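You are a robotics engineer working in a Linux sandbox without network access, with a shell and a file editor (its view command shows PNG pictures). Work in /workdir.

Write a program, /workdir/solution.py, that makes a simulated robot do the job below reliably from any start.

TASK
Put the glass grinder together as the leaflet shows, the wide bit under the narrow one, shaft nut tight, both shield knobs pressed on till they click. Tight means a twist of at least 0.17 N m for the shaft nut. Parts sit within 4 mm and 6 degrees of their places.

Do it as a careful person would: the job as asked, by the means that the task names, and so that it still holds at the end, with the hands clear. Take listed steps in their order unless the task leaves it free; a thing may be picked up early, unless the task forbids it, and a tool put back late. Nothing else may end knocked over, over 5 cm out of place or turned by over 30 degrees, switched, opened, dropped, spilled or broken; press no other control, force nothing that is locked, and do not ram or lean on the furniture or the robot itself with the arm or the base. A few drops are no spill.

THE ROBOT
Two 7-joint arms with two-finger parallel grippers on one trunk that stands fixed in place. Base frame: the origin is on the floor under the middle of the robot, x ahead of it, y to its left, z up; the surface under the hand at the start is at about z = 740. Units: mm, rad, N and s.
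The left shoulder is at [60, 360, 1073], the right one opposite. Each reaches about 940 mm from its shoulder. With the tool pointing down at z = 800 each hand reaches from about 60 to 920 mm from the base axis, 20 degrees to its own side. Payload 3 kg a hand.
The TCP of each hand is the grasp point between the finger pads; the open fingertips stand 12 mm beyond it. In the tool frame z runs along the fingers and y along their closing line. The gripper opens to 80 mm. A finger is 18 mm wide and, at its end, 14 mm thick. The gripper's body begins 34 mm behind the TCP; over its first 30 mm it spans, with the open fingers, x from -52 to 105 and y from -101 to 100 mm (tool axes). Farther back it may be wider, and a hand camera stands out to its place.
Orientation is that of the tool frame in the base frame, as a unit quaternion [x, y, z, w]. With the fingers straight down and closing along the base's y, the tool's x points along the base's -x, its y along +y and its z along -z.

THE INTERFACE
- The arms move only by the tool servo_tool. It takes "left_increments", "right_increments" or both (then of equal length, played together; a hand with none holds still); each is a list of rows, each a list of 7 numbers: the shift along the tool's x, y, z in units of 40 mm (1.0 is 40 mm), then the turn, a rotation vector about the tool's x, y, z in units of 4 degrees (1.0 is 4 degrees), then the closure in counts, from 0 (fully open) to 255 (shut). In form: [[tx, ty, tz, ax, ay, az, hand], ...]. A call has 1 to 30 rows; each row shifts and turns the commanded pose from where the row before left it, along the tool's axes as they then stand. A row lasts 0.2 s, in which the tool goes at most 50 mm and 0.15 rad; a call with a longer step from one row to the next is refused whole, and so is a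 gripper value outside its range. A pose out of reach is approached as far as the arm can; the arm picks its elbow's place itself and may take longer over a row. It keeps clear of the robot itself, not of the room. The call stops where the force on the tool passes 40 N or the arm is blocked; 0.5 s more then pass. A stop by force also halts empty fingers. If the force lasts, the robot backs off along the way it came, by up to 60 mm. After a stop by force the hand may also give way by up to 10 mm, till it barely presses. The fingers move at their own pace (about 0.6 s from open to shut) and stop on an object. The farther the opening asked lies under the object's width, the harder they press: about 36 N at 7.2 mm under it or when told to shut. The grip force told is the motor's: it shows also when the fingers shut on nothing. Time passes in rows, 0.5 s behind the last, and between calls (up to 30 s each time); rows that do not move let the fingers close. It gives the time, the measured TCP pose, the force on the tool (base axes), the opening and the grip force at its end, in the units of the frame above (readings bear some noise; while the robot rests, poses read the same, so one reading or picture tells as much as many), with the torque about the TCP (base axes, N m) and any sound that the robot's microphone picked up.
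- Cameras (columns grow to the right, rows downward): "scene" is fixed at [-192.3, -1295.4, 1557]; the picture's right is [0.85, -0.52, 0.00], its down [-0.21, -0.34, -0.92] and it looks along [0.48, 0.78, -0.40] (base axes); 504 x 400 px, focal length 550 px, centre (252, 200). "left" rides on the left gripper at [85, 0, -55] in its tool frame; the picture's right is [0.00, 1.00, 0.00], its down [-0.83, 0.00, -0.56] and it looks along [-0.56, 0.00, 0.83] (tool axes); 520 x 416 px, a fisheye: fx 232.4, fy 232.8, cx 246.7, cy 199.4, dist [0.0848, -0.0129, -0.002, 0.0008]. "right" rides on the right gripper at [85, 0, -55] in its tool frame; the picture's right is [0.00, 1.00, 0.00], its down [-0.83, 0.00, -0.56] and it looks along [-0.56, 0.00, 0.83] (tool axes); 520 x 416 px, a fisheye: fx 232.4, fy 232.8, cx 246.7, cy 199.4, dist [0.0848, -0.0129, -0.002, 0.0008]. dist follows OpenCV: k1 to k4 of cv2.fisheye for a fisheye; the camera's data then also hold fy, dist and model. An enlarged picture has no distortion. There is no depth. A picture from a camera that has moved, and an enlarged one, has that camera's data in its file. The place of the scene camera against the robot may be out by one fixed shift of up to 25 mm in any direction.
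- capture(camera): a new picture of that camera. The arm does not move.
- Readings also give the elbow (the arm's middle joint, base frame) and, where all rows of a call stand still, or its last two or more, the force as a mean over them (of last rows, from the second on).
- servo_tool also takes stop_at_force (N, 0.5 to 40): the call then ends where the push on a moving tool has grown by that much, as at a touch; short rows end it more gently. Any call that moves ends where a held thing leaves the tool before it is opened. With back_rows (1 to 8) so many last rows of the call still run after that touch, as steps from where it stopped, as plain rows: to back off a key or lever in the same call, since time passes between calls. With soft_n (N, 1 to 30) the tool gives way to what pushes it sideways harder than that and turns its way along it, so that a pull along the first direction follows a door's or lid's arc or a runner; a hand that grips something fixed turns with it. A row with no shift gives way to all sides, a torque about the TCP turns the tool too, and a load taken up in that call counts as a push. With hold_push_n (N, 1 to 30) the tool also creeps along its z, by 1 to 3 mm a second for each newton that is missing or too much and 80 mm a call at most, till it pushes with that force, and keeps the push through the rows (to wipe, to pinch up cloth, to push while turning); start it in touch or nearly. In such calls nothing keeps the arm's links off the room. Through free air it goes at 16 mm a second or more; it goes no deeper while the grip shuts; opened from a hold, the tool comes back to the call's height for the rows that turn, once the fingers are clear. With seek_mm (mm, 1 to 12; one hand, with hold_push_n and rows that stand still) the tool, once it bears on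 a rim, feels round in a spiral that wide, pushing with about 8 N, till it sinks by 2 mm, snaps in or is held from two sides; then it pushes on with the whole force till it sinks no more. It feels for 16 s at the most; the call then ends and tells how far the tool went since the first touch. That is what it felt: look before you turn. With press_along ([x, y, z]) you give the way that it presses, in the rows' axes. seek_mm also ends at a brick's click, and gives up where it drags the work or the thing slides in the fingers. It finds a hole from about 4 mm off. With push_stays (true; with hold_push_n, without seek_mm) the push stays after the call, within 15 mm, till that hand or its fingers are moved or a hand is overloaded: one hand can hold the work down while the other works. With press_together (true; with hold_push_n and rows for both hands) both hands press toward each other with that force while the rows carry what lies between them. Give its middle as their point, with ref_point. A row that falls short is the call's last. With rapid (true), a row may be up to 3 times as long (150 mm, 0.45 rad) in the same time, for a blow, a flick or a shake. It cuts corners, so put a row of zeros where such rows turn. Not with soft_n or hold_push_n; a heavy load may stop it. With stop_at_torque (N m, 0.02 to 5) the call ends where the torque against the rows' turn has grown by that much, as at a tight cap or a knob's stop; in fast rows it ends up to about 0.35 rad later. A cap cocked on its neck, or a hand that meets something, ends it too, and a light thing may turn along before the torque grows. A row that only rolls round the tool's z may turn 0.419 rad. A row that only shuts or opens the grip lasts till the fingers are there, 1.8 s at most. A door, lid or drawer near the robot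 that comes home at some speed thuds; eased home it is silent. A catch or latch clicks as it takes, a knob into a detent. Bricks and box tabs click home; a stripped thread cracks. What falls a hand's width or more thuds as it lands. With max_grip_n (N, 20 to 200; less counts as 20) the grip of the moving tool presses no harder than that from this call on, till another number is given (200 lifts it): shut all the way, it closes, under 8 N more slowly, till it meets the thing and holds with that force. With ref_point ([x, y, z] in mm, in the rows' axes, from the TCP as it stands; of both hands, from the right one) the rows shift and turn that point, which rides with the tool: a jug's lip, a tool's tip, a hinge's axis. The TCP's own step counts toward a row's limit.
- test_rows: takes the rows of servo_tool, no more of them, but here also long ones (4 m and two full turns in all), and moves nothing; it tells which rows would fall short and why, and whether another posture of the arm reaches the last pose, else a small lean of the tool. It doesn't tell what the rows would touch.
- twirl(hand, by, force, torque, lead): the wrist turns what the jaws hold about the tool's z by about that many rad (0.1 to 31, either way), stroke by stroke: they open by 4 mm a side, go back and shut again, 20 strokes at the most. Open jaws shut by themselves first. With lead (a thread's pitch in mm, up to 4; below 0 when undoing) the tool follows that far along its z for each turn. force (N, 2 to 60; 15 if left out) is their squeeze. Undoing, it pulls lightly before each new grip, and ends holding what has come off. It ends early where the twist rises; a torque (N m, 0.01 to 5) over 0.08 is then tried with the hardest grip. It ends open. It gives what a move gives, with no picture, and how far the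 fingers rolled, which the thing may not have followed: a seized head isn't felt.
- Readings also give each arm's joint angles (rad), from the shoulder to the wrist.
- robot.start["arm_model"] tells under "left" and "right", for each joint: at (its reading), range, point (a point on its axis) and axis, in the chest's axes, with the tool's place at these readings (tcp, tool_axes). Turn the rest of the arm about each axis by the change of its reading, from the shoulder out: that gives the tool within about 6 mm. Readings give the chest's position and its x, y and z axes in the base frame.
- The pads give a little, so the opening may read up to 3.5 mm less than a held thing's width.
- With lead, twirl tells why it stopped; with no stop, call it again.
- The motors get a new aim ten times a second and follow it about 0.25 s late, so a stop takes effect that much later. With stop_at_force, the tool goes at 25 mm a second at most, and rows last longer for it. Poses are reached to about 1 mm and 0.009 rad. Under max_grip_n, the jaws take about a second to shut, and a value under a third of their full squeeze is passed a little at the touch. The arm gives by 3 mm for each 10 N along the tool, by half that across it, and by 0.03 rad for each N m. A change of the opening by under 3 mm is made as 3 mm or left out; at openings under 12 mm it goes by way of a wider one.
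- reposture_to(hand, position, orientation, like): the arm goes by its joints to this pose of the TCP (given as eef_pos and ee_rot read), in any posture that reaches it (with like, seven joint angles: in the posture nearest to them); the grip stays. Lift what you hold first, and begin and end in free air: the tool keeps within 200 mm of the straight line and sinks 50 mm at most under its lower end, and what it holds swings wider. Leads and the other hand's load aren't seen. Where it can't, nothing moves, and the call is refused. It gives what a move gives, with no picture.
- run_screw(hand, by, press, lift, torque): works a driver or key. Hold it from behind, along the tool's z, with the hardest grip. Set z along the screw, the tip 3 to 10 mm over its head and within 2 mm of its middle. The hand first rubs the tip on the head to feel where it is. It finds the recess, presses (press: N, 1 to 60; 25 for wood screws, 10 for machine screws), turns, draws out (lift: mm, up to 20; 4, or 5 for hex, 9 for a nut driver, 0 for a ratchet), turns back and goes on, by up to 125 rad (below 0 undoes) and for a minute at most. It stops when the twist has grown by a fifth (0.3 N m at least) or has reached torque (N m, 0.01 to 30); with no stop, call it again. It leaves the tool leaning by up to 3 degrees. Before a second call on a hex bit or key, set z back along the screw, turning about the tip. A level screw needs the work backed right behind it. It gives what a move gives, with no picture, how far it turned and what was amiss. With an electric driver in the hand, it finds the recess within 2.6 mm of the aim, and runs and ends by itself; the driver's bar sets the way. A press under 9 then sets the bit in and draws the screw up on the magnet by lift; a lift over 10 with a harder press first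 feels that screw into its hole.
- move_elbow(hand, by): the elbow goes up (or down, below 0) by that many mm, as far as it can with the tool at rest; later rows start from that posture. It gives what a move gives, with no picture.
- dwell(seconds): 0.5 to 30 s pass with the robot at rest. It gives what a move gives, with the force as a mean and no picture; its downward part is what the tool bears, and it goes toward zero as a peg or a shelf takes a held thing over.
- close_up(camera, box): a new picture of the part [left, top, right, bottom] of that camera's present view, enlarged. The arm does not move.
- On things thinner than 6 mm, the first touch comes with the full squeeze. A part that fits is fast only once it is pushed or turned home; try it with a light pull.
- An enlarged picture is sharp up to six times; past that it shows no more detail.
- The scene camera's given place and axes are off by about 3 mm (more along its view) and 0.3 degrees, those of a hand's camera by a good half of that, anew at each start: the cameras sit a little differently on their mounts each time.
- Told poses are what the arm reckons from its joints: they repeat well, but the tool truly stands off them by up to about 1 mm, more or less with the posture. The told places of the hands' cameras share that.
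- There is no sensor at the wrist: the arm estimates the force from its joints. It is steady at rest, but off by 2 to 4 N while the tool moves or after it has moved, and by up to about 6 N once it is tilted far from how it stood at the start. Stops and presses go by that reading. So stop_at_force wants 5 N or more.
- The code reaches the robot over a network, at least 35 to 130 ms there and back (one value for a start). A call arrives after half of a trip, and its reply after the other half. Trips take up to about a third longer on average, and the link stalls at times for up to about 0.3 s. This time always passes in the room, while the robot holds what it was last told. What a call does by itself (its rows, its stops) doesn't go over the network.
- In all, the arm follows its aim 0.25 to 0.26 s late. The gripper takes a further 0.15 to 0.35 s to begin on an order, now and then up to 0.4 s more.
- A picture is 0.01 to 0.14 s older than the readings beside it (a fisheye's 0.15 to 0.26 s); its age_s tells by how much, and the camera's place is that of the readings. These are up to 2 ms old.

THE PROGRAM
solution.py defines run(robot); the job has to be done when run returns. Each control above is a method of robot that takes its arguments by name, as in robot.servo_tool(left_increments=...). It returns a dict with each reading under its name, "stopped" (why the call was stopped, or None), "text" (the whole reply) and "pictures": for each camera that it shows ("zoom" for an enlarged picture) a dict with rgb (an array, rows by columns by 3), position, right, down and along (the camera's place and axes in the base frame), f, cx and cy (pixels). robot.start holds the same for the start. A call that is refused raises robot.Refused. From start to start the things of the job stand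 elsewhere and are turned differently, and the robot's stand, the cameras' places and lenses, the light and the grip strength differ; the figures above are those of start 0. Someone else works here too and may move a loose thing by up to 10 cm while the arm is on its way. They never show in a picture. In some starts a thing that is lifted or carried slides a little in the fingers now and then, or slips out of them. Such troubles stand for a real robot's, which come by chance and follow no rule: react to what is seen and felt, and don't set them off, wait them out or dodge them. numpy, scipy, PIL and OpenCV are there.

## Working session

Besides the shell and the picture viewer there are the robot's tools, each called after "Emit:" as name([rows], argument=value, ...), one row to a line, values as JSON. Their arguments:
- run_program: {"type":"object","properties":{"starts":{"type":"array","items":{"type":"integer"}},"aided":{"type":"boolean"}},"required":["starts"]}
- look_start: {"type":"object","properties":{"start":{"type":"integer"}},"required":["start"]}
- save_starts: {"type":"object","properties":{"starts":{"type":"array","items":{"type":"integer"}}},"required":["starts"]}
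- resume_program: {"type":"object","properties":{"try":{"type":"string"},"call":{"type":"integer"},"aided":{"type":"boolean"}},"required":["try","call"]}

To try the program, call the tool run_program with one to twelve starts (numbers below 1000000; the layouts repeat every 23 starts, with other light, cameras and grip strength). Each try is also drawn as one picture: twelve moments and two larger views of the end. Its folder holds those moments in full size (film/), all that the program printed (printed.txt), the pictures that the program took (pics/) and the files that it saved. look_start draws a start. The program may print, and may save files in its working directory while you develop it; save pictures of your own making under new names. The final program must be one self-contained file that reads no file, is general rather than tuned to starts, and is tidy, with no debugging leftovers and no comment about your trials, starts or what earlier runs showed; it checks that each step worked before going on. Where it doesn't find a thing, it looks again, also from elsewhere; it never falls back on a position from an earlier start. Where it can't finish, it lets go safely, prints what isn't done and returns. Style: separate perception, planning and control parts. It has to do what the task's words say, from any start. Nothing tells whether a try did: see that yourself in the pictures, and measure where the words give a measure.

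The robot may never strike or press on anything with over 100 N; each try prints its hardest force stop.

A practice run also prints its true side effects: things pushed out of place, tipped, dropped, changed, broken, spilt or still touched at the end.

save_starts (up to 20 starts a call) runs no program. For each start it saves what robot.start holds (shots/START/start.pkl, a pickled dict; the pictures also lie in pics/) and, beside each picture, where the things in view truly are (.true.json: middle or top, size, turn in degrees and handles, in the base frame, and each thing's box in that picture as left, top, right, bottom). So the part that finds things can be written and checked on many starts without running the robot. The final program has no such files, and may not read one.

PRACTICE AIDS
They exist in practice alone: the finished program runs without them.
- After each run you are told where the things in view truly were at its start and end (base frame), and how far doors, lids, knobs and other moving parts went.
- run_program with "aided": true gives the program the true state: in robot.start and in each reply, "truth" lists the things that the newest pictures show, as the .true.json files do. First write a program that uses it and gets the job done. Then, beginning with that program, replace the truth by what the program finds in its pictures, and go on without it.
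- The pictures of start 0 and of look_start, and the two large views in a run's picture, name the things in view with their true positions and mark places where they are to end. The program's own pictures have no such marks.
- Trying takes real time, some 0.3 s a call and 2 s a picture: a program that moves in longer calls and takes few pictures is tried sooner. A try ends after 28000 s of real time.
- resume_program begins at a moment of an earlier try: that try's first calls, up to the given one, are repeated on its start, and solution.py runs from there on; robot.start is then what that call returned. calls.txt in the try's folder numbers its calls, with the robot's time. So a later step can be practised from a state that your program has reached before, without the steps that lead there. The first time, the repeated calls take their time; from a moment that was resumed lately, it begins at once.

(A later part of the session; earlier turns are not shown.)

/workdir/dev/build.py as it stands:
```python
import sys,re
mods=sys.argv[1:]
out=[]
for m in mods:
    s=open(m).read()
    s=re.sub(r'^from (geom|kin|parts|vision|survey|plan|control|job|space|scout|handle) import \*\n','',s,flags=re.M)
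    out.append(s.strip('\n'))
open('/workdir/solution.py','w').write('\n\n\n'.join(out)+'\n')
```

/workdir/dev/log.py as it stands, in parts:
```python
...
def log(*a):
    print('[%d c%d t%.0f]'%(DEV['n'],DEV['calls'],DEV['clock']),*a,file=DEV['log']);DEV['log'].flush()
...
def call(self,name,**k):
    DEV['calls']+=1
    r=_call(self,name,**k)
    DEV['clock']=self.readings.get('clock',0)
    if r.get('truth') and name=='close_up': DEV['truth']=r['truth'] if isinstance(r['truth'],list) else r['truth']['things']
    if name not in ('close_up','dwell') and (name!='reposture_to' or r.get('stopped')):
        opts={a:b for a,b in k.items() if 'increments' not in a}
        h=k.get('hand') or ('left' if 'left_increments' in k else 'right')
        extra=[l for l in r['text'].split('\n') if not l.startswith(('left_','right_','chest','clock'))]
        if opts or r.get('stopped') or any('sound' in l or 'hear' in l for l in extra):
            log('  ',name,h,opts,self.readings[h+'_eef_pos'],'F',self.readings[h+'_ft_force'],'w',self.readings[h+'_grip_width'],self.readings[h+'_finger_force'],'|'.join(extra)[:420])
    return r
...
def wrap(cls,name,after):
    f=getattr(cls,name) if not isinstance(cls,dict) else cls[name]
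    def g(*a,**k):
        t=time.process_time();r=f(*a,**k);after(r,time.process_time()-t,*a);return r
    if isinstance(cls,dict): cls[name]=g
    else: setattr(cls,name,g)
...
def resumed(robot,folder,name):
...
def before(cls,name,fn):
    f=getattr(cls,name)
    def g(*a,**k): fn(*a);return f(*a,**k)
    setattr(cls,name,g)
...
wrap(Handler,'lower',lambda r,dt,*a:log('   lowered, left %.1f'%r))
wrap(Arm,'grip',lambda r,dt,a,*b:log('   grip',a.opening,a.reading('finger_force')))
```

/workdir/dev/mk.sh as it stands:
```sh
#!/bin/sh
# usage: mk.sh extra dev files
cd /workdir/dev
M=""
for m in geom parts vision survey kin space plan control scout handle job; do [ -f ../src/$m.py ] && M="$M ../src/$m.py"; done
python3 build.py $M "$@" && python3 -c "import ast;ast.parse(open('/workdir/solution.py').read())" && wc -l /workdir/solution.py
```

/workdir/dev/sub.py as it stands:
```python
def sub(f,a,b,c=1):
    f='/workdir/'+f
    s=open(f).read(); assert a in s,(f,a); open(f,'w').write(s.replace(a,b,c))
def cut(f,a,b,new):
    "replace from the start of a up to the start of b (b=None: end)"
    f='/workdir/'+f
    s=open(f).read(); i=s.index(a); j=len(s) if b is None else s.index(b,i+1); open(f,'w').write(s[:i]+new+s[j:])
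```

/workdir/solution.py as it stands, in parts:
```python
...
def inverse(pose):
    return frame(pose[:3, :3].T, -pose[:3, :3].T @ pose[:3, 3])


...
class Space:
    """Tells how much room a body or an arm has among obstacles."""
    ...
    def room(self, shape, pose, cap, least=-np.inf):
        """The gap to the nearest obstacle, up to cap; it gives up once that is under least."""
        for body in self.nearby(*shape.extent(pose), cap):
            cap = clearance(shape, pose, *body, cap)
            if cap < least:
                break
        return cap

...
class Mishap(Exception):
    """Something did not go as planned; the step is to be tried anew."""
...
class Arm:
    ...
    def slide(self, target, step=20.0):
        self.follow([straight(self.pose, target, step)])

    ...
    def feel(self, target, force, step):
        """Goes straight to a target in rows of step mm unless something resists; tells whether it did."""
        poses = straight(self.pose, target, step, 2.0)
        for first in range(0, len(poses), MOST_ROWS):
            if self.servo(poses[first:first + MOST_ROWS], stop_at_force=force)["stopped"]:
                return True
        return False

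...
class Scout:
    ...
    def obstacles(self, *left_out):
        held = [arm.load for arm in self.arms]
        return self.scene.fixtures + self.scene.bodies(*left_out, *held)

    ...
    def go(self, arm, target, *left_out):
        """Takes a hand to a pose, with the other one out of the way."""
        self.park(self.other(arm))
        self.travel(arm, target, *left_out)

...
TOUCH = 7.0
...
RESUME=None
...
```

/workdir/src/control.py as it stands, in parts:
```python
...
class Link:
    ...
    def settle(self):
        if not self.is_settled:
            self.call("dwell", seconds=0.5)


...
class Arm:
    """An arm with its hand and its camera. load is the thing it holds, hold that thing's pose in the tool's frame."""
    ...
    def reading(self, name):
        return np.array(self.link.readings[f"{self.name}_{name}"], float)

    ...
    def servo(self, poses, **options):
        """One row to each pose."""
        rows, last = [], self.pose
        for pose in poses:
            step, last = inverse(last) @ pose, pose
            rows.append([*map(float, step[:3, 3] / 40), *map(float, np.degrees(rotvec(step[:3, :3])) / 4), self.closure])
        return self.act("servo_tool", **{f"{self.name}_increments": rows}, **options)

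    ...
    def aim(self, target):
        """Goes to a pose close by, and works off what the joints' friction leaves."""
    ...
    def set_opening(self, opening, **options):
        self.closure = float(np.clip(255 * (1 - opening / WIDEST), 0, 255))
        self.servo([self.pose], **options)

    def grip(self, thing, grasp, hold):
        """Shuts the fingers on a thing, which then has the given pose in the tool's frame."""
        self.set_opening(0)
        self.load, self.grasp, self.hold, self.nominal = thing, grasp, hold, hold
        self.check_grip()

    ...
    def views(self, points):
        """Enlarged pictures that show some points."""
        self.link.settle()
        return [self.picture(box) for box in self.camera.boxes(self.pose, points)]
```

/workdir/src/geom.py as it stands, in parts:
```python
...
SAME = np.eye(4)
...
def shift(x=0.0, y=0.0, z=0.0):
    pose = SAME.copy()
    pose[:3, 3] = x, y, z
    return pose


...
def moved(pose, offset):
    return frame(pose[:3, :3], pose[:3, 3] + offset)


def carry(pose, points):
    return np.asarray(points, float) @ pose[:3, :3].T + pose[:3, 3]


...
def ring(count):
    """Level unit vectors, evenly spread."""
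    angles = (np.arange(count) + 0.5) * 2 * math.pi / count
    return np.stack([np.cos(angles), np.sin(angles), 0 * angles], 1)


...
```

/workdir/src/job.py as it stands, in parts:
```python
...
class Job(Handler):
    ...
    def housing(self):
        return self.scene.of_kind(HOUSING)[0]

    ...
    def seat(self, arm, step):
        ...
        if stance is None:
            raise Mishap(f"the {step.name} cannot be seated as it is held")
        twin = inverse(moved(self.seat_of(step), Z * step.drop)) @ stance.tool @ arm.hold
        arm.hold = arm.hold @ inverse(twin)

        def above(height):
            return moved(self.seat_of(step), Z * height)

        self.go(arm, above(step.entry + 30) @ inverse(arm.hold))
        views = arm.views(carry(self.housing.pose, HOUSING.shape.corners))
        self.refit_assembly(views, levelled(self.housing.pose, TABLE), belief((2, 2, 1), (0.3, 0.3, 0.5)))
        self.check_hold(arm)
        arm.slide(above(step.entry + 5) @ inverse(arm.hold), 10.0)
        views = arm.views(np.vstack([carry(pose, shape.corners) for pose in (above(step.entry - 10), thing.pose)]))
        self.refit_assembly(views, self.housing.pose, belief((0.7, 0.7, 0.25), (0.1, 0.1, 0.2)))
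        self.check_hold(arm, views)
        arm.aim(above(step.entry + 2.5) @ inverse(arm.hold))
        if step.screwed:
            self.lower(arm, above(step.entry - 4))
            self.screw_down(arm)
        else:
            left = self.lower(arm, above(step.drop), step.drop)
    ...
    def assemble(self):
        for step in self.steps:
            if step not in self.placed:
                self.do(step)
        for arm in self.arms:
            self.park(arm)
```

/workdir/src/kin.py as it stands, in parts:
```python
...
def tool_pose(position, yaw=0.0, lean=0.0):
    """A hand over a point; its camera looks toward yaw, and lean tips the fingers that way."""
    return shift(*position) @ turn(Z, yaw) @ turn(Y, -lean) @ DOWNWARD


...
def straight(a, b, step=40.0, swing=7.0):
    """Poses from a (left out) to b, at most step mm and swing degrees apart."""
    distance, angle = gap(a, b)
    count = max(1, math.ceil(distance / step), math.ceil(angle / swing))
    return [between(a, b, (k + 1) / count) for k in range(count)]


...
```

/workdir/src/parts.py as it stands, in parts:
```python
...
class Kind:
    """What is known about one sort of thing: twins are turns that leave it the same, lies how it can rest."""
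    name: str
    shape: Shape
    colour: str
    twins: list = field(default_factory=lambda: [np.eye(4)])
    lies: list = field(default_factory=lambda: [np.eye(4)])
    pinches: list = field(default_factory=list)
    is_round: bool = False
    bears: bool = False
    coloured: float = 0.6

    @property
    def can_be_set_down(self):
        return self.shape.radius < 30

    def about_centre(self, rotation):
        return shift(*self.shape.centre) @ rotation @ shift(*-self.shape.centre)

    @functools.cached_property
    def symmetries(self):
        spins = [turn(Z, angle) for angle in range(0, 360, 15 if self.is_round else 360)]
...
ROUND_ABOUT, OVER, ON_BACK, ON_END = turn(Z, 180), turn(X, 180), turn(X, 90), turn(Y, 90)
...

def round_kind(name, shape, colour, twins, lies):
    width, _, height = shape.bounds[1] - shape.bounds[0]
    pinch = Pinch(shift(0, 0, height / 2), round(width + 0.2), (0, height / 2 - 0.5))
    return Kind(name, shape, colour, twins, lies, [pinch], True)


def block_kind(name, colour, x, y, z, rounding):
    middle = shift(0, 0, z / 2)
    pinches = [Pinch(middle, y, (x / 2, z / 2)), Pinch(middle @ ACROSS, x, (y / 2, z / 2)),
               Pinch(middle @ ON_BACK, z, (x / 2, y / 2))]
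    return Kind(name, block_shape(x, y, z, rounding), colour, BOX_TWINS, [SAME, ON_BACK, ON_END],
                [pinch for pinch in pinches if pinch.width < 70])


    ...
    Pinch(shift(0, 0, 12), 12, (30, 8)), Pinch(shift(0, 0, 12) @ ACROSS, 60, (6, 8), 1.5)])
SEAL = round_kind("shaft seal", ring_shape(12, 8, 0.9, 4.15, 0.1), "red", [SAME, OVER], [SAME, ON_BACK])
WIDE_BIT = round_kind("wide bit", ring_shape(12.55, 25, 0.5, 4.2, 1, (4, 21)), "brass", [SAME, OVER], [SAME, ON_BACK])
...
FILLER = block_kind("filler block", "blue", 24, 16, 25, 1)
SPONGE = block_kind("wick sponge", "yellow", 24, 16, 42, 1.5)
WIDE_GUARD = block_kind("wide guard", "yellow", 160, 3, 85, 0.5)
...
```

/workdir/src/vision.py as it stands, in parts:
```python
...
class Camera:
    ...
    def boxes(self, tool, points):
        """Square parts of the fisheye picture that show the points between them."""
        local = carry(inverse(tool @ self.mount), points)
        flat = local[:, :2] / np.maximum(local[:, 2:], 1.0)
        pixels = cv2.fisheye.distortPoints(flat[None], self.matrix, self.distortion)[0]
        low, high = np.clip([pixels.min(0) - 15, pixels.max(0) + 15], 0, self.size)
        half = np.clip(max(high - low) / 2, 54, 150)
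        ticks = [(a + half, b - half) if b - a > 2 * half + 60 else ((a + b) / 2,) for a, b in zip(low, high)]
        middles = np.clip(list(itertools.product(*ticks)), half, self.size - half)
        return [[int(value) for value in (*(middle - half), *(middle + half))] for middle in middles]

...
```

```bash
cd /workdir; cut -c1-250 runs/015_start0/log.txt | grep -v "^  "
```

```text
[23 c78 t111] calib [ 3.06 -1.17 -0.55  0.15  0.22  0.15] housing [665.7 190.1 815.2] yaw -1.0 tilt 0.2 err [0.7 0.1 0.2] tr(yaw -1.0 tilt 0) 0.4s
[28 c97 t150] calib [ 0.78 -0.47 -0.38  0.03  0.1  -0.01] board [614.2 -93.1 754.4] yaw -1.3 tilt 0.0  0.3s
[30 c104 t162] examine water tray [565.5 449.7 755.4] yaw 41.3 tilt 0.4 err [ 1.5 -0.3  0.4] tr(yaw 41.0 tilt 0) score 0.62 [28, 29] 0.3s
[33 c115 t181] examine eye shield [783.  349.  749.8] yaw 97.9 tilt 1.5 err [ 220.  -307.    -0.2] tr(yaw -177.0 tilt 0) score 0.38 [30, 31, 32] 1.6s
[35 c124 t202] examine eye shield [564.3 656.4 750.4] yaw 2.6 tilt 0.3 err [1.3 0.4 0.4] tr(yaw -177.0 tilt 0) score 0.86 [33, 34] 0.3s
[37 c131 t214] examine work grid [766.4 392.1 749.3] yaw 7.7 tilt 0.6 err [1.4 0.1 1.3] tr(yaw 8.0 tilt 0) score 0.77 [35, 36] 0.3s
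[39 c138 t224] examine work grid [780.9 604.7 749.2] yaw -28.8 tilt 0.7 err [ 0.9 -0.3  1.2] tr(yaw -29.0 tilt 0) score 0.82 [37, 38] 0.2s
[42 c150 t250] examine fence [700.4  12.6 759.7] yaw 18.9 tilt 9.9 err [ 0.4 -0.4  0.7] tr(yaw -161.0 tilt 10) score 0.75 [39, 40, 41] 2.1s
[44 c158 t263] examine shaft seal [400.3 170.  743.7] yaw -4.7 tilt 0.3 err [ 0.3  0.  -0.3] tr(yaw -33.0 tilt 0) score 0.86 [42, 43] 0.3s
[46 c166 t281] examine filler block [ 744.  -119.6  753. ] yaw 29.5 tilt 90.0 err [ 0.  -0.6  1. ] tr(yaw 79.0 tilt 90) score 0.97 [44, 45] 0.3s
[48 c174 t295] examine wick sponge [805.3 -12.7 761.6] yaw 17.7 tilt 0.1 err [0.3 0.3 0.6] tr(yaw -162.0 tilt 0) score 0.94 [46, 47] 0.3s
[50 c182 t309] examine wide bit [ 585.5 -268.8  752.9] yaw 4.4 tilt 0.1 err [0.5 0.2 0.9] tr(yaw 155.0 tilt 0) score 0.92 [48, 49] 0.2s
[52 c188 t318] examine narrow bit [ 544.4 -245.9  750.6] yaw -10.9 tilt 0.1 err [0.4 0.1 0.6] tr(yaw 91.0 tilt 0) score 0.93 [50, 51] 0.2s
[54 c195 t329] examine shaft nut [ 709.7 -273.3  746.2] yaw -11.0 tilt 0.2  score 0.83 [52, 53] 0.2s
[56 c202 t340] examine shield knob [ 826.5 -279.7  748.1] yaw -4.4 tilt 0.1  score 0.82 [54, 55] 0.2s
[58 c213 t362] examine shield knob [595.7  52.6 748.3] yaw 24.2 tilt 0.1  score 0.79 [56, 57] 0.3s
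[58 c213 t362] survey done cpu 13 real 192
[58 c213 t362] ===== water tray state00_213.pkl cpu 13 real 192
[58 c213 t362] route water tray [565. 450. 755.] ('0.6', 'left', '[639. 416. 762.] yaw -139 lean 15', 'direct') 1.2s
[59 c218 t374]    refit water tray [566.  450.2 756.7] yaw 41.3 tilt 0.2 err [2.  0.2 1.7] tr(yaw 41.0 tilt 0) d [ 0.5  0.5  1.3 -0.4  0.3  0.1] s 0.58 [58]
[59 c220 t377]    servo_tool left {'stop_at_force': 7.0} [638.8, 416.6, 762.6] F [-0.6, 1.7, 1.2] w 12.9 0.1 left joints allow a turn about the tool's z of: [1.571, -5.236]
[59 c228 t386]    grip 2.7 36.5
[59 c229 t387]    servo_tool left {'stop_at_force': 15.0} [639.5, 416.8, 785.0] F [-1.2, 1.2, -1.0] w 2.7 35.9 left joints allow a turn about the tool's z of: [1.571, -5.236]
[60 c232 t390]    held water tray d(tool) [ 0.2  0.   1.1 -0.5  0.2 -0.1] err [1.8 0.7 1.4] tr(yaw 41.0 tilt 0) s 0.46 [59] 0.1s
[60 c232 t390] seating [697. 111. 831.] yaw 179 lean 15
[60 c232 t390] NO PATH nopath232.pkl left [696.99 110.85 876.21] 0.6s
[60 c232 t390] MISHAP the left arm finds no way
[60 c232 t390] Traceback (most recent call last):
<run_path>.Mishap: the left arm finds no way

[60 c232 t390] END cpu 15 real 209
```

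```bash
cd /workdir/dev; python3 - <<'EOF'
from sub import *
sub('src/job.py','''        self.go(arm, above(step.entry + 30) @ inverse(arm.hold))
''','''        space = Space(self.obstacles())
        height = next(height for height in itertools.count(step.entry + 30, 10) if space.room(shape, above(height), 10) >= 10)
        self.go(arm, above(height) @ inverse(arm.hold))
''')
sub('src/job.py','''        arm.slide(above(step.entry + 5) @ inverse(arm.hold), 10.0)
''','''        arm.slide(above(height) @ inverse(arm.hold))
        if arm.feel(above(step.entry + 5) @ inverse(arm.hold), TOUCH, 5.0):
            raise Mishap(f"the {step.name} met something on its way down")
''')
sub('dev/log.py',"""if not l.startswith(('left_','right_','chest','clock'))]""","""if not l.startswith(('left_','right_','chest','clock','left joints','right joints'))]""")
sub('dev/log.py',"""if opts or r.get('stopped') or any('sound' in l or 'hear' in l for l in extra):""","""if set(opts)-{'stop_at_force'} or r.get('stopped') or extra:""")
EOF
cat > res.sh <<'EOF'
#!/bin/sh
# usage: res.sh run stateprefix  -> builds solution.py that resumes there, prints call number
cd /workdir/dev
f=$(basename $(ls ../runs/$1/state$2_*.pkl | head -1))
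sed "s|^RESUME=None|RESUME=('/workdir/runs/$1','$f')|" ${3:-e5.py} > /tmp/e_res.py
./mk.sh log.py /tmp/e_res.py; echo $f
EOF
chmod +x res.sh; ./res.sh 015_start0 00; tail -3 ../runs/015_start0/calls.txt
```

```text
2328 /workdir/solution.py
state00_213.pkl
230 388.8 s servo_tool
231 389.9 s dwell
232 390.0 s close_up
```

Emit:
resume_program(try="015_start0", call=213, aided=true)

```text
start 0: the program ran to its end; ended at 438 s after 56 calls; force stops 0; side effects: none; picture: runs/016_start0/film.png
truly, at the start (base frame, mm): grinder housing middle [665.0, 190.0, 815.0], turned -1.0 degrees; water tray middle [564.0, 450.0, 755.0], turned 41.0 degrees; work grid middle [765.0, 392.0, 748.0], turned 8.0 degrees; work grid middle [780.0, 605.0, 748.0], turned -29.0 degrees; shaft seal middle [400.0, 170.0, 744.0], turned -33.0 degrees; wide grinding bit middle [585.0, -269.0, 752.0], turned 155.0 degrees; narrow grinding bit middle [544.0, -246.0, 750.0], turned 91.0 degrees; wick sponge middle [805.0, -13.0, 761.0], turned -162.0 degrees; filler block middle [744.0, -119.0, 752.0], turned 79.0 degrees; straight fence middle [700.0, 13.0, 759.0], turned -161.0 degrees; wide splash guard middle [856.0, -191.0, 794.0], turned 3.0 degrees; narrow splash guard middle [850.0, -101.0, 794.0], turned 3.0 degrees; shield post middle [673.0, -129.0, 818.0], turned -91.0 degrees; narrow splash guard middle [853.0, -146.0, 794.0], turned 3.0 degrees; shield post middle [672.0, -184.0, 818.0], turned -91.0 degrees; eye shield middle [563.0, 656.0, 750.0], turned -177.0 degrees
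truly, at the end (base frame, mm): grinder housing middle [665.0, 190.0, 815.0], turned -1.0 degrees; water tray middle [665.0, 185.0, 825.0], turned -1.0 degrees; work grid middle [765.0, 392.0, 748.0], turned 8.0 degrees; work grid middle [780.0, 605.0, 748.0], turned -29.0 degrees; shaft seal middle [400.0, 171.0, 744.0], turned -25.0 degrees; wide grinding bit middle [585.0, -269.0, 752.0], turned 155.0 degrees; narrow grinding bit middle [544.0, -246.0, 750.0], turned 91.0 degrees; wick sponge middle [805.0, -13.0, 761.0], turned -162.0 degrees; filler block middle [744.0, -119.0, 752.0], turned 79.0 degrees; straight fence middle [700.0, 13.0, 759.0], turned -161.0 degrees; wide splash guard middle [856.0, -191.0, 794.0], turned 3.0 degrees; narrow splash guard middle [850.0, -101.0, 794.0], turned 3.0 degrees; shield post middle [673.0, -129.0, 818.0], turned -91.0 degrees; narrow splash guard middle [853.0, -146.0, 794.0], turned 3.0 degrees; shield post middle [672.0, -184.0, 818.0], turned -91.0 degrees; eye shield middle [563.0, 656.0, 750.0], turned -177.0 degrees
EXC return r
                            ~^^^^^^^^
  File "solution.py", line 1831, in grip
    self.check_grip()
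    ~~~~~~~~~~~~~~~^^
  File "solution.py", line 1837, in check_grip
    raise Mishap(f"the {thing.kind.name} is not in the fingers")
<run_path>.Mishap: the shaft seal is not in the fingers
```

```bash
cd /workdir; cut -c1-250 runs/016_start0/log.txt | grep -v "^  "; cd dev; python3 d2.py 016_start0 4 390 $(ls ../runs/016_start0/v*.pkl | sed 's/.*v0*//;s/.pkl//')
```

```text
[58 c213 t0] ===== water tray state00_213.pkl cpu 0 real 165
[58 c213 t0] route water tray [565. 450. 755.] ('0.6', 'left', '[639. 416. 762.] yaw -139 lean 15', 'direct') 1.2s
[59 c218 t374]    refit water tray [565.7 450.2 756.7] yaw 41.3 tilt 0.1 err [1.7 0.2 1.7] tr(yaw 41.0 tilt 0) d [ 0.2  0.5  1.2 -0.3  0.3  0. ] s 0.62 [58]
[59 c227 t385]    grip 2.7 35.8
[60 c231 t389]    held water tray d(tool) [-0.1  0.1  1.1 -0.4 -0.1 -0.1] err [1.  0.  1.3] tr(yaw 41.0 tilt 0) s 0.51 [59] 0.1s
[60 c231 t389] seating [697. 111. 831.] yaw 179 lean 15
[61 c235 t396]    assembly d [ 0.1  0.2 -0.1 -0.4 -0.1  0.1] err [ 0.9  0.5 -0.1] tr(yaw -1.0 tilt 0) s 0.57 [60] 0.0s
[62 c236 t396]    held water tray d(tool) [-0.   0.   0.1 -0.1  0.  -0. ] err [ 0.7 -0.1  1.8] tr(yaw -1.0 tilt 0) s 0.53 [61] 0.1s
[63 c240 t402]    assembly d [-0.2 -0.7  0.9  0.1 -0.2  0. ] err [ 0.7 -0.3  0.9] tr(yaw -1.0 tilt 0) s 0.24 [62] 0.0s
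[63 c240 t402]    held water tray d(tool) [ 0.  -0.1 -0.  -0.  -0.   0.1] err [ 1.1 -0.   2. ] tr(yaw -1.0 tilt 0) s 0.52 [62] 0.1s
[63 c249 t413]    lowered, left 0.1
[64 c253 t417]    refit water tray [666.6 184.5 826.7] yaw -0.9 tilt 0.1 err [ 1.6 -0.5  1.7] tr(yaw -1.0 tilt 0) d [ 1.  -0.3  0.8  0.1  0.4  0. ] s 0.63 [63]
[64 c253 t417] ===== shaft seal state01_253.pkl cpu 2 real 211
[64 c253 t417] route shaft seal [400. 170. 744.] ('1.8', 'left', '[400. 170. 753.] yaw 175 lean 0', 'direct') 0.4s
[65 c258 t425]    refit shaft seal [400.6 169.9 744.8] yaw -4.6 tilt 0.4 err [ 0.6 -0.1  0.8] tr(yaw -33.0 tilt 0) d [ 0.3 -0.1  1.1  0.   0.2  0. ] s 0.88 [64]
[65 c269 t438] MISHAP the shaft seal is not in the fingers
[65 c269 t438] Traceback (most recent call last):
<run_path>.Mishap: the shaft seal is not in the fingers

[65 c269 t438] END cpu 3 real 223
```

View /tmp/m.png

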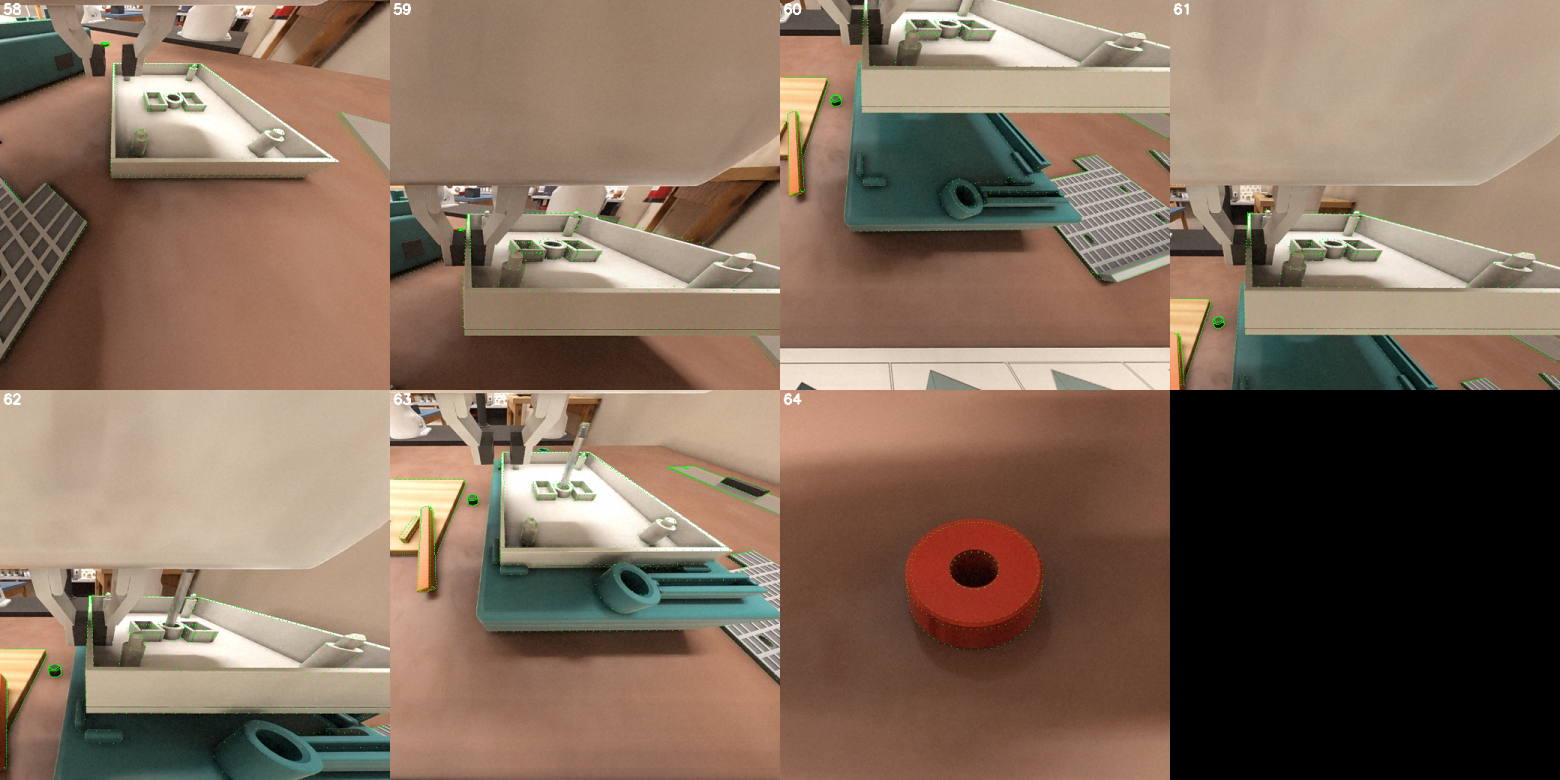

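```bash
cd /workdir/dev; cat > e6.py <<'EOF'
RESUME=None
def grip(self,thing,grasp,hold):
    for o in (24,21,18,15):
        self.set_opening(o);self.link.settle();log('ask',o,self.opening,self.reading('finger_force'))
        self.views(carry(thing.pose,thing.kind.shape.corners))
    self.set_opening(0,max_grip_n=20);self.link.settle();log('20N',self.opening,self.reading('finger_force'))
    self.views(carry(thing.pose,thing.kind.shape.corners))
    self.set_opening(0,max_grip_n=200);self.link.settle();log('200N',self.opening,self.reading('finger_force'))
    self.views(carry(thing.pose,thing.kind.shape.corners))
    self.set_opening(33);self.views(carry(thing.pose,thing.kind.shape.corners))
    raise Mishap('end')
Arm.grip=grip
def run(robot):
    try:
        w=resumed(robot,*RESUME)
        w.assemble()
    except Mishap: pass
EOF
./res.sh 016_start0 01 e6.py; head -3 ../runs/016_start0/calls.txt; tail -2 ../runs/016_start0/calls.txt
```

```text
2336 /workdir/solution.py
state01_253.pkl
1 2.5 s servo_tool
2 4.3 s servo_tool
3 5.4 s dwell
268 437.1 s servo_tool
269 438.4 s servo_tool
```

Emit:
resume_program(try="016_start0", call=253, aided=true)

```text
start 0: the program ran to its end; ended at 452 s after 35 calls; force stops 0; side effects: none; picture: runs/017_start0/film.png
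truly, at the start (base frame, mm): grinder housing middle [665.0, 190.0, 815.0], turned -1.0 degrees; water tray middle [564.0, 450.0, 755.0], turned 41.0 degrees; work grid middle [765.0, 392.0, 748.0], turned 8.0 degrees; work grid middle [780.0, 605.0, 748.0], turned -29.0 degrees; shaft seal middle [400.0, 170.0, 744.0], turned -33.0 degrees; wide grinding bit middle [585.0, -269.0, 752.0], turned 155.0 degrees; narrow grinding bit middle [544.0, -246.0, 750.0], turned 91.0 degrees; wick sponge middle [805.0, -13.0, 761.0], turned -162.0 degrees; filler block middle [744.0, -119.0, 752.0], turned 79.0 degrees; straight fence middle [700.0, 13.0, 759.0], turned -161.0 degrees; wide splash guard middle [856.0, -191.0, 794.0], turned 3.0 degrees; narrow splash guard middle [850.0, -101.0, 794.0], turned 3.0 degrees; shield post middle [673.0, -129.0, 818.0], turned -91.0 degrees; narrow splash guard middle [853.0, -146.0, 794.0], turned 3.0 degrees; shield post middle [672.0, -184.0, 818.0], turned -91.0 degrees; eye shield middle [563.0, 656.0, 750.0], turned -177.0 degrees
truly, at the end (base frame, mm): grinder housing middle [665.0, 190.0, 815.0], turned -1.0 degrees; water tray middle [665.0, 185.0, 825.0], turned -1.0 degrees; work grid middle [765.0, 392.0, 748.0], turned 8.0 degrees; work grid middle [780.0, 605.0, 748.0], turned -29.0 degrees; shaft seal middle [399.0, 171.0, 744.0], turned -27.0 degrees; wide grinding bit middle [585.0, -269.0, 752.0], turned 155.0 degrees; narrow grinding bit middle [544.0, -246.0, 750.0], turned 91.0 degrees; wick sponge middle [805.0, -13.0, 761.0], turned -162.0 degrees; filler block middle [744.0, -119.0, 752.0], turned 79.0 degrees; straight fence middle [700.0, 13.0, 759.0], turned -161.0 degrees; wide splash guard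 middle [856.0, -191.0, 794.0], turned 3.0 degrees; narrow splash guard middle [850.0, -101.0, 794.0], turned 3.0 degrees; shield post middle [673.0, -129.0, 818.0], turned -91.0 degrees; narrow splash guard middle [853.0, -146.0, 794.0], turned 3.0 degrees; shield post middle [672.0, -184.0, 818.0], turned -91.0 degrees; eye shield middle [563.0, 656.0, 750.0], turned -177.0 degrees
```

```bash
cd /workdir; cut -c1-250 runs/017_start0/log.txt | grep -v "^  "; cat > dev/sh.sh <<'EOF'
#!/bin/sh
# sh.sh run cols size first last
cd /workdir/dev; python3 d2.py $1 $2 $3 $(seq $4 $5)
EOF
chmod +x dev/sh.sh; dev/sh.sh 017_start0 4 390 64 71
```

```text
[64 c253 t0] ===== shaft seal state01_253.pkl cpu 0 real 42
[64 c253 t0] route shaft seal [400. 170. 744.] ('1.8', 'left', '[400. 170. 753.] yaw 175 lean 0', 'direct') 0.4s
[65 c258 t425]    refit shaft seal [400.5 169.9 744.9] yaw -4.6 tilt 0.4 err [ 0.5 -0.1  0.9] tr(yaw -33.0 tilt 0) d [ 0.2 -0.1  1.2  0.   0.2  0. ] s 0.87 [64]
[65 c269 t438] ask 24 23.6 0.0
[66 c272 t440] ask 21 21.6 3.4
[67 c275 t443] ask 18 20.2 13.4
[68 c278 t445] ask 15 19.6 19.0
[69 c280 t446]    servo_tool left {'max_grip_n': 20} [400.4, 170.5, 753.7] F [-2.6, -0.2, 1.0] w 19.6 19.2 
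[69 c281 t447] 20N 19.6 19.0
[70 c283 t448]    servo_tool left {'max_grip_n': 200} [400.4, 170.5, 753.8] F [-2.6, 0.2, 1.2] w 18.0 32.6 
[70 c284 t450] 200N 18.0 32.9
[72 c288 t452] MISHAP end
```

View /tmp/m.png

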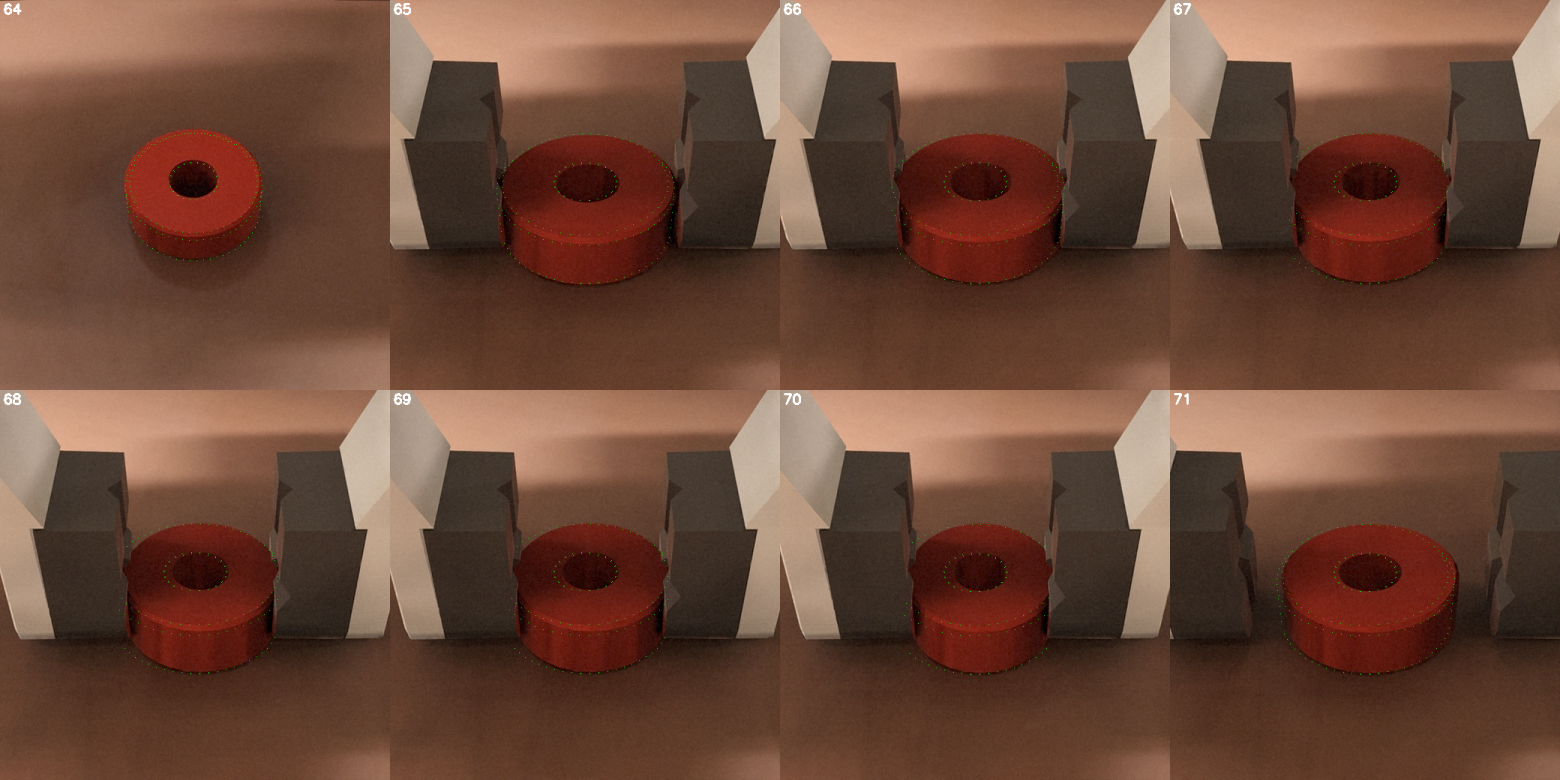

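```bash
cd /workdir/dev; python3 - <<'EOF'
from sub import *
sub('src/parts.py','''    coloured: float = 0.6

''','''    coloured: float = 0.6
    squeeze: float = math.inf

''')
sub('src/parts.py','''"""What is known about one sort of thing: twins are turns that leave it the same, lies how it can rest."""''','''"""What is known about one sort of thing.

    Twins are turns that leave it the same, lies the ways it can rest; bears tells that things can lie on it, coloured
    how much of its rim shows its colour, and squeeze by how many mm at most the fingers may close on it.
    """''')
sub('src/parts.py','def round_kind(name, shape, colour, twins, lies):','def round_kind(name, shape, colour, twins, lies, **rest):')
sub('src/parts.py','[pinch], True)','[pinch], True, **rest)')
sub('src/parts.py','def block_kind(name, colour, x, y, z, rounding):','def block_kind(name, colour, x, y, z, rounding, **rest):')
sub('src/parts.py','if pinch.width < 70])','if pinch.width < 70], **rest)')
sub('src/parts.py','"red", [SAME, OVER], [SAME, ON_BACK])','"red", [SAME, OVER], [SAME, ON_BACK], squeeze=2.0)')
sub('src/parts.py','24, 16, 42, 1.5)','24, 16, 42, 1.5, squeeze=3.5)')
sub('src/control.py','''        self.set_opening(0)
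''','''        self.set_opening(max(grasp.width - thing.kind.squeeze, 0))
''')
sub('src/vision.py','''        low, high = np.clip([pixels.min(0) - 15, pixels.max(0) + 15], 0, self.size)''','''        free = self.size[0], min(self.size[1], self.matrix[1, 2] + 0.72 * self.matrix[1, 1])
        low, high = np.clip([pixels.min(0) - 15, pixels.max(0) + 15], 0, free)''')
sub('src/vision.py','''half, self.size - half)
        return [[''','''half, np.subtract(free, half))
        return [[''')
sub('src/vision.py','''"""Square parts of the fisheye picture that show the points between them."""''','''"""Square parts of the fisheye picture that show the points between them; its last rows show the palm."""''')
sub('dev/log.py',"wrap(Arm,'grip',lambda r,dt,a,*b:log('   grip',a.opening,a.reading('finger_force')))","before(Arm,'check_grip',lambda a:log('   grip',a.opening,a.reading('finger_force')))")
EOF
./res.sh 016_start0 01
```

```text
2334 /workdir/solution.py
state01_253.pkl
```

Emit:
resume_program(try="016_start0", call=253, aided=true)

```text
start 0: the program ran to its end; ended at 473 s after 37 calls; force stops 0; side effects: none; picture: runs/018_start0/film.png
truly, at the start (base frame, mm): grinder housing middle [665.0, 190.0, 815.0], turned -1.0 degrees; water tray middle [564.0, 450.0, 755.0], turned 41.0 degrees; work grid middle [765.0, 392.0, 748.0], turned 8.0 degrees; work grid middle [780.0, 605.0, 748.0], turned -29.0 degrees; shaft seal middle [400.0, 170.0, 744.0], turned -33.0 degrees; wide grinding bit middle [585.0, -269.0, 752.0], turned 155.0 degrees; narrow grinding bit middle [544.0, -246.0, 750.0], turned 91.0 degrees; wick sponge middle [805.0, -13.0, 761.0], turned -162.0 degrees; filler block middle [744.0, -119.0, 752.0], turned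 79.0 degrees; straight fence middle [700.0, 13.0, 759.0], turned -161.0 degrees; wide splash guard middle [856.0, -191.0, 794.0], turned 3.0 degrees; narrow splash guard middle [850.0, -101.0, 794.0], turned 3.0 degrees; shield post middle [673.0, -129.0, 818.0], turned -91.0 degrees; narrow splash guard middle [853.0, -146.0, 794.0], turned 3.0 degrees; shield post middle [672.0, -184.0, 818.0], turned -91.0 degrees; eye shield middle [563.0, 656.0, 750.0], turned -177.0 degrees
truly, at the end (base frame, mm): grinder housing middle [665.0, 190.0, 815.0], turned -1.0 degrees; water tray middle [665.0, 185.0, 825.0], turned -1.0 degrees; work grid middle [765.0, 392.0, 748.0], turned 8.0 degrees; work grid middle [780.0, 605.0, 748.0], turned -29.0 degrees; shaft seal middle [665.0, 185.0, 891.0], turned -8.0 degrees; wide grinding bit middle [585.0, -269.0, 752.0], turned 155.0 degrees; narrow grinding bit middle [544.0, -246.0, 750.0], turned 91.0 degrees; wick sponge middle [805.0, -13.0, 761.0], turned -162.0 degrees; filler block middle [744.0, -119.0, 752.0], turned 79.0 degrees; straight fence middle [700.0, 13.0, 759.0], turned -161.0 degrees; wide splash guard middle [856.0, -191.0, 794.0], turned 3.0 degrees; narrow splash guard middle [850.0, -101.0, 794.0], turned 3.0 degrees; shield post middle [673.0, -129.0, 818.0], turned -91.0 degrees; narrow splash guard middle [853.0, -146.0, 794.0], turned 3.0 degrees; shield post middle [672.0, -184.0, 818.0], turned -91.0 degrees; eye shield middle [563.0, 656.0, 750.0], turned -177.0 degrees
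EXC                      ~^^^^^^^^
  File "solution.py", line 2207, in do
    self.seat(self.take_up(step), step)
              ~~~~~~~~~~~~^^^^^^
  File "solution.py", line 2136, in take_up
    raise Mishap(f"no hand can take up the {step.name}")
<run_path>.Mishap: no hand can take up the filler block
```

```bash
cd /workdir; cut -c1-330 runs/018_start0/log.txt | grep -v "^  "; dev/sh.sh 018_start0 3 520 64 69
```

```text
[64 c253 t0] ===== shaft seal state01_253.pkl cpu 0 real 2
[64 c253 t0] route shaft seal [400. 170. 744.] ('1.8', 'left', '[400. 170. 753.] yaw 175 lean 0', 'direct') 0.5s
[65 c258 t425]    refit shaft seal [400.8 169.7 744.7] yaw -4.6 tilt 0.4 err [ 0.8 -0.3  0.7] tr(yaw -33.0 tilt 0) d [ 0.5 -0.4  1.   0.   0.2  0.1] s 0.88 [64]
[65 c268 t437]    grip 22.4 2.2
[65 c270 t440]    grip 22.4 2.3
[66 c272 t441]    held shaft seal d(tool) [-0.8 -0.3  0.1  0.4 -0.1  0. ] err [ 0.9 -0.5  0.8] tr(yaw -32.0 tilt 0) s 0.82 [65] 0.1s
[66 c272 t441] seating [666. 185. 861.] yaw -166 lean 1
[67 c275 t445]    assembly d [-0.   0.6  1.2  0.   0.2  0.1] err [ 1.2 -0.   1.2] tr(yaw -1.0 tilt 0) s 0.62 [66] 0.0s
[67 c275 t445]    grip 22.4 2.1
[68 c276 t445]    held shaft seal d(tool) [-0.2 -0.   0.1  0.1 -0.1 -0. ] err [ 0.7 -0.4  1.1] tr(yaw -14.0 tilt 1) s 0.85 [67] 0.1s
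[69 c280 t449]    assembly d [-0.1  0.5 -0.1 -0.  -0.  -0. ] err [1.  0.4 1.2] tr(yaw -1.0 tilt 0) s 0.01 [68] 0.0s
[69 c280 t449]    grip 22.4 2.5
[69 c280 t449]    held shaft seal d(tool) [-0.1  0.   0.1 -0.  -0.1 -0. ] err [ 0.5 -0.1  0.6] tr(yaw -14.0 tilt 0) s 0.86 [68] 0.1s
[69 c285 t455]    servo_tool left {'stop_at_force': 7.0} [667.5, 185.5, 890.3] F [-1.2, -0.2, 3.1] w 22.1 1.4 stopped in row 5 (left hand): the held thing left the tool; the commanded pose is now the measured one
[69 c285 t455]    lowered, left 29.1
[69 c286 t468]    servo_tool left {'hold_push_n': 10, 'seek_mm': 4, 'press_along': [-0.0007652661098007016, -0.01016425248186989, 0.9999480498202228]} [667.3, 185.3, 860.7] F [-4.8, 2.3, 9.2] w 21.8 0.0 
[70 c290 t473]    refit shaft seal [666.  185.4 829.7] yaw -0.9 tilt 0.3 err [  1.    0.4 -61.3] tr(yaw -8.0 tilt 1) d [ 0.  -0.1 -0.4  0.1  0.1 -0. ] s 0.12 [69]
[70 c290 t473] ===== filler block state02_290.pkl cpu 1 real 53
[70 c290 t473] route filler block [ 744. -120.  753.] None 30.5s
[70 c290 t473] MISHAP no hand can take up the filler block
[70 c290 t473] Traceback (most recent call last):
<run_path>.Mishap: no hand can take up the filler block

[70 c290 t473] END cpu 32 real 84
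```

View /tmp/m.png

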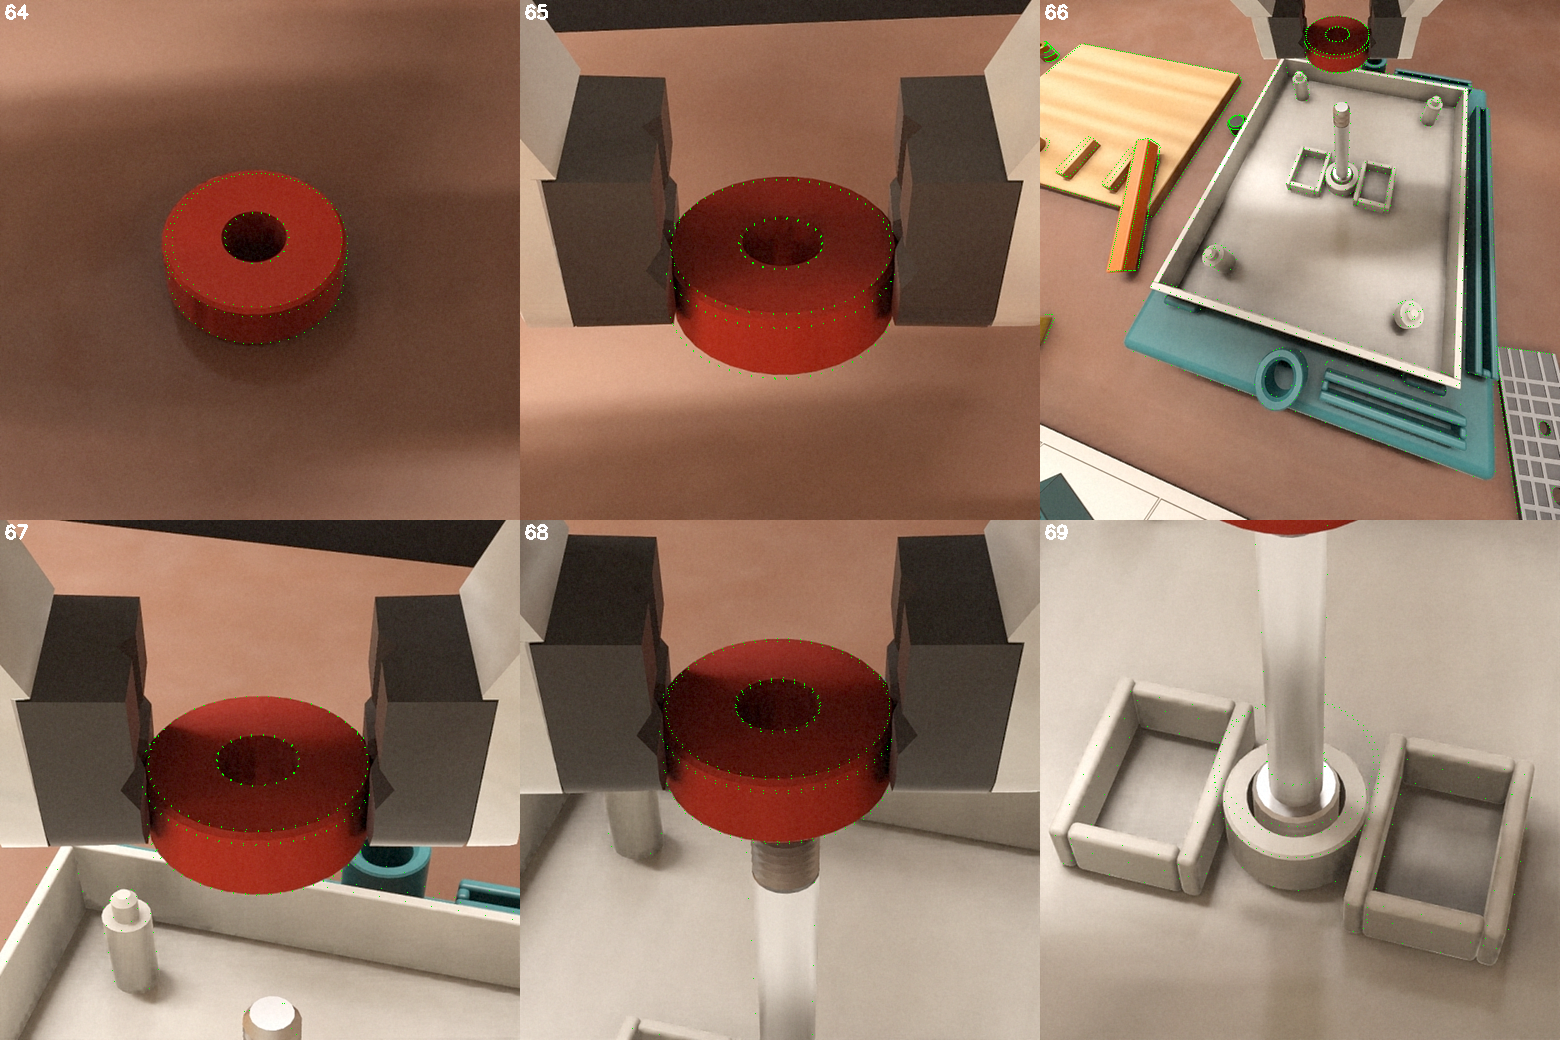

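```bash
cd /workdir/dev; cat > e6.py <<'EOF'
RESUME=None
def run(robot):
    try:
        w=resumed(robot,*RESUME);arm=w.arms[0]
        top=carry(w.housing.pose,(0,0,155))
        def at(z): return tool_pose(carry(w.housing.pose,(0,0,z)),0,45)@shift(-9,0,-12)
        log(carry(at(155),[(9,0,12),(-9,0,12)]),top)
        arm.slide(moved(arm.pose,Z*40))
        w.go(arm,at(185));arm.set_opening(12)
        arm.views(top+ring(4)*30)
        arm.aim(at(160))
        for z in range(157,86,-4):
            r=arm.servo(straight(arm.pose,at(z),1.5),stop_at_force=30)
            arm.link.settle()
            log(z,'at %.1f'%(carry(arm.pose,(9,0,12))[2]-740),arm.reading('ft_force'))
            if z in (141,109): arm.views(carry(w.housing.pose,(0,0,z))+ring(4)*40)
        arm.views(carry(w.housing.pose,(0,0,z))+ring(4)*40)
        arm.slide(at(170))
        arm.views(carry(w.housing.pose,(0,0,z))+ring(4)*40)
    except Exception: log(traceback.format_exc())
EOF
./res.sh 018_start0 02 e6.py
```

```text
2345 /workdir/solution.py
state02_290.pkl
```

Emit:
resume_program(try="018_start0", call=290, aided=true)

```text
start 0: the program ran to its end; ended at 549 s after 47 calls; force stops 2, the hardest at 44 N; side effects: grinder seal is still touched; picture: runs/019_start0/film.png
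truly, at the start (base frame, mm): grinder housing middle [665.0, 190.0, 815.0], turned -1.0 degrees; water tray middle [564.0, 450.0, 755.0], turned 41.0 degrees; work grid middle [765.0, 392.0, 748.0], turned 8.0 degrees; work grid middle [780.0, 605.0, 748.0], turned -29.0 degrees; shaft seal middle [400.0, 170.0, 744.0], turned -33.0 degrees; wide grinding bit middle [585.0, -269.0, 752.0], turned 155.0 degrees; narrow grinding bit middle [544.0, -246.0, 750.0], turned 91.0 degrees; wick sponge middle [805.0, -13.0, 761.0], turned -162.0 degrees; filler block middle [744.0, -119.0, 752.0], turned 79.0 degrees; straight fence middle [700.0, 13.0, 759.0], turned -161.0 degrees; wide splash guard middle [856.0, -191.0, 794.0], turned 3.0 degrees; narrow splash guard middle [850.0, -101.0, 794.0], turned 3.0 degrees; shield post middle [673.0, -129.0, 818.0], turned -91.0 degrees; narrow splash guard middle [853.0, -146.0, 794.0], turned 3.0 degrees; shield post middle [672.0, -184.0, 818.0], turned -91.0 degrees; eye shield middle [563.0, 656.0, 750.0], turned -177.0 degrees
truly, at the end (base frame, mm): grinder housing middle [665.0, 190.0, 815.0], turned -1.0 degrees; water tray middle [665.0, 185.0, 825.0], turned -1.0 degrees; work grid middle [765.0, 392.0, 748.0], turned 8.0 degrees; work grid middle [780.0, 605.0, 748.0], turned -29.0 degrees; shaft seal middle [665.0, 185.0, 886.0], turned -10.0 degrees; wide grinding bit middle [585.0, -269.0, 752.0], turned 155.0 degrees; narrow grinding bit middle [544.0, -246.0, 750.0], turned 91.0 degrees; wick sponge middle [805.0, -13.0, 761.0], turned -162.0 degrees; filler block middle [744.0, -119.0, 752.0], turned 79.0 degrees; straight fence middle [700.0, 13.0, 759.0], turned -161.0 degrees; wide splash guard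 middle [856.0, -191.0, 794.0], turned 3.0 degrees; narrow splash guard middle [850.0, -101.0, 794.0], turned 3.0 degrees; shield post middle [673.0, -129.0, 818.0], turned -91.0 degrees; narrow splash guard middle [853.0, -146.0, 794.0], turned 3.0 degrees; shield post middle [672.0, -184.0, 818.0], turned -91.0 degrees; eye shield middle [563.0, 656.0, 750.0], turned -177.0 degrees
```

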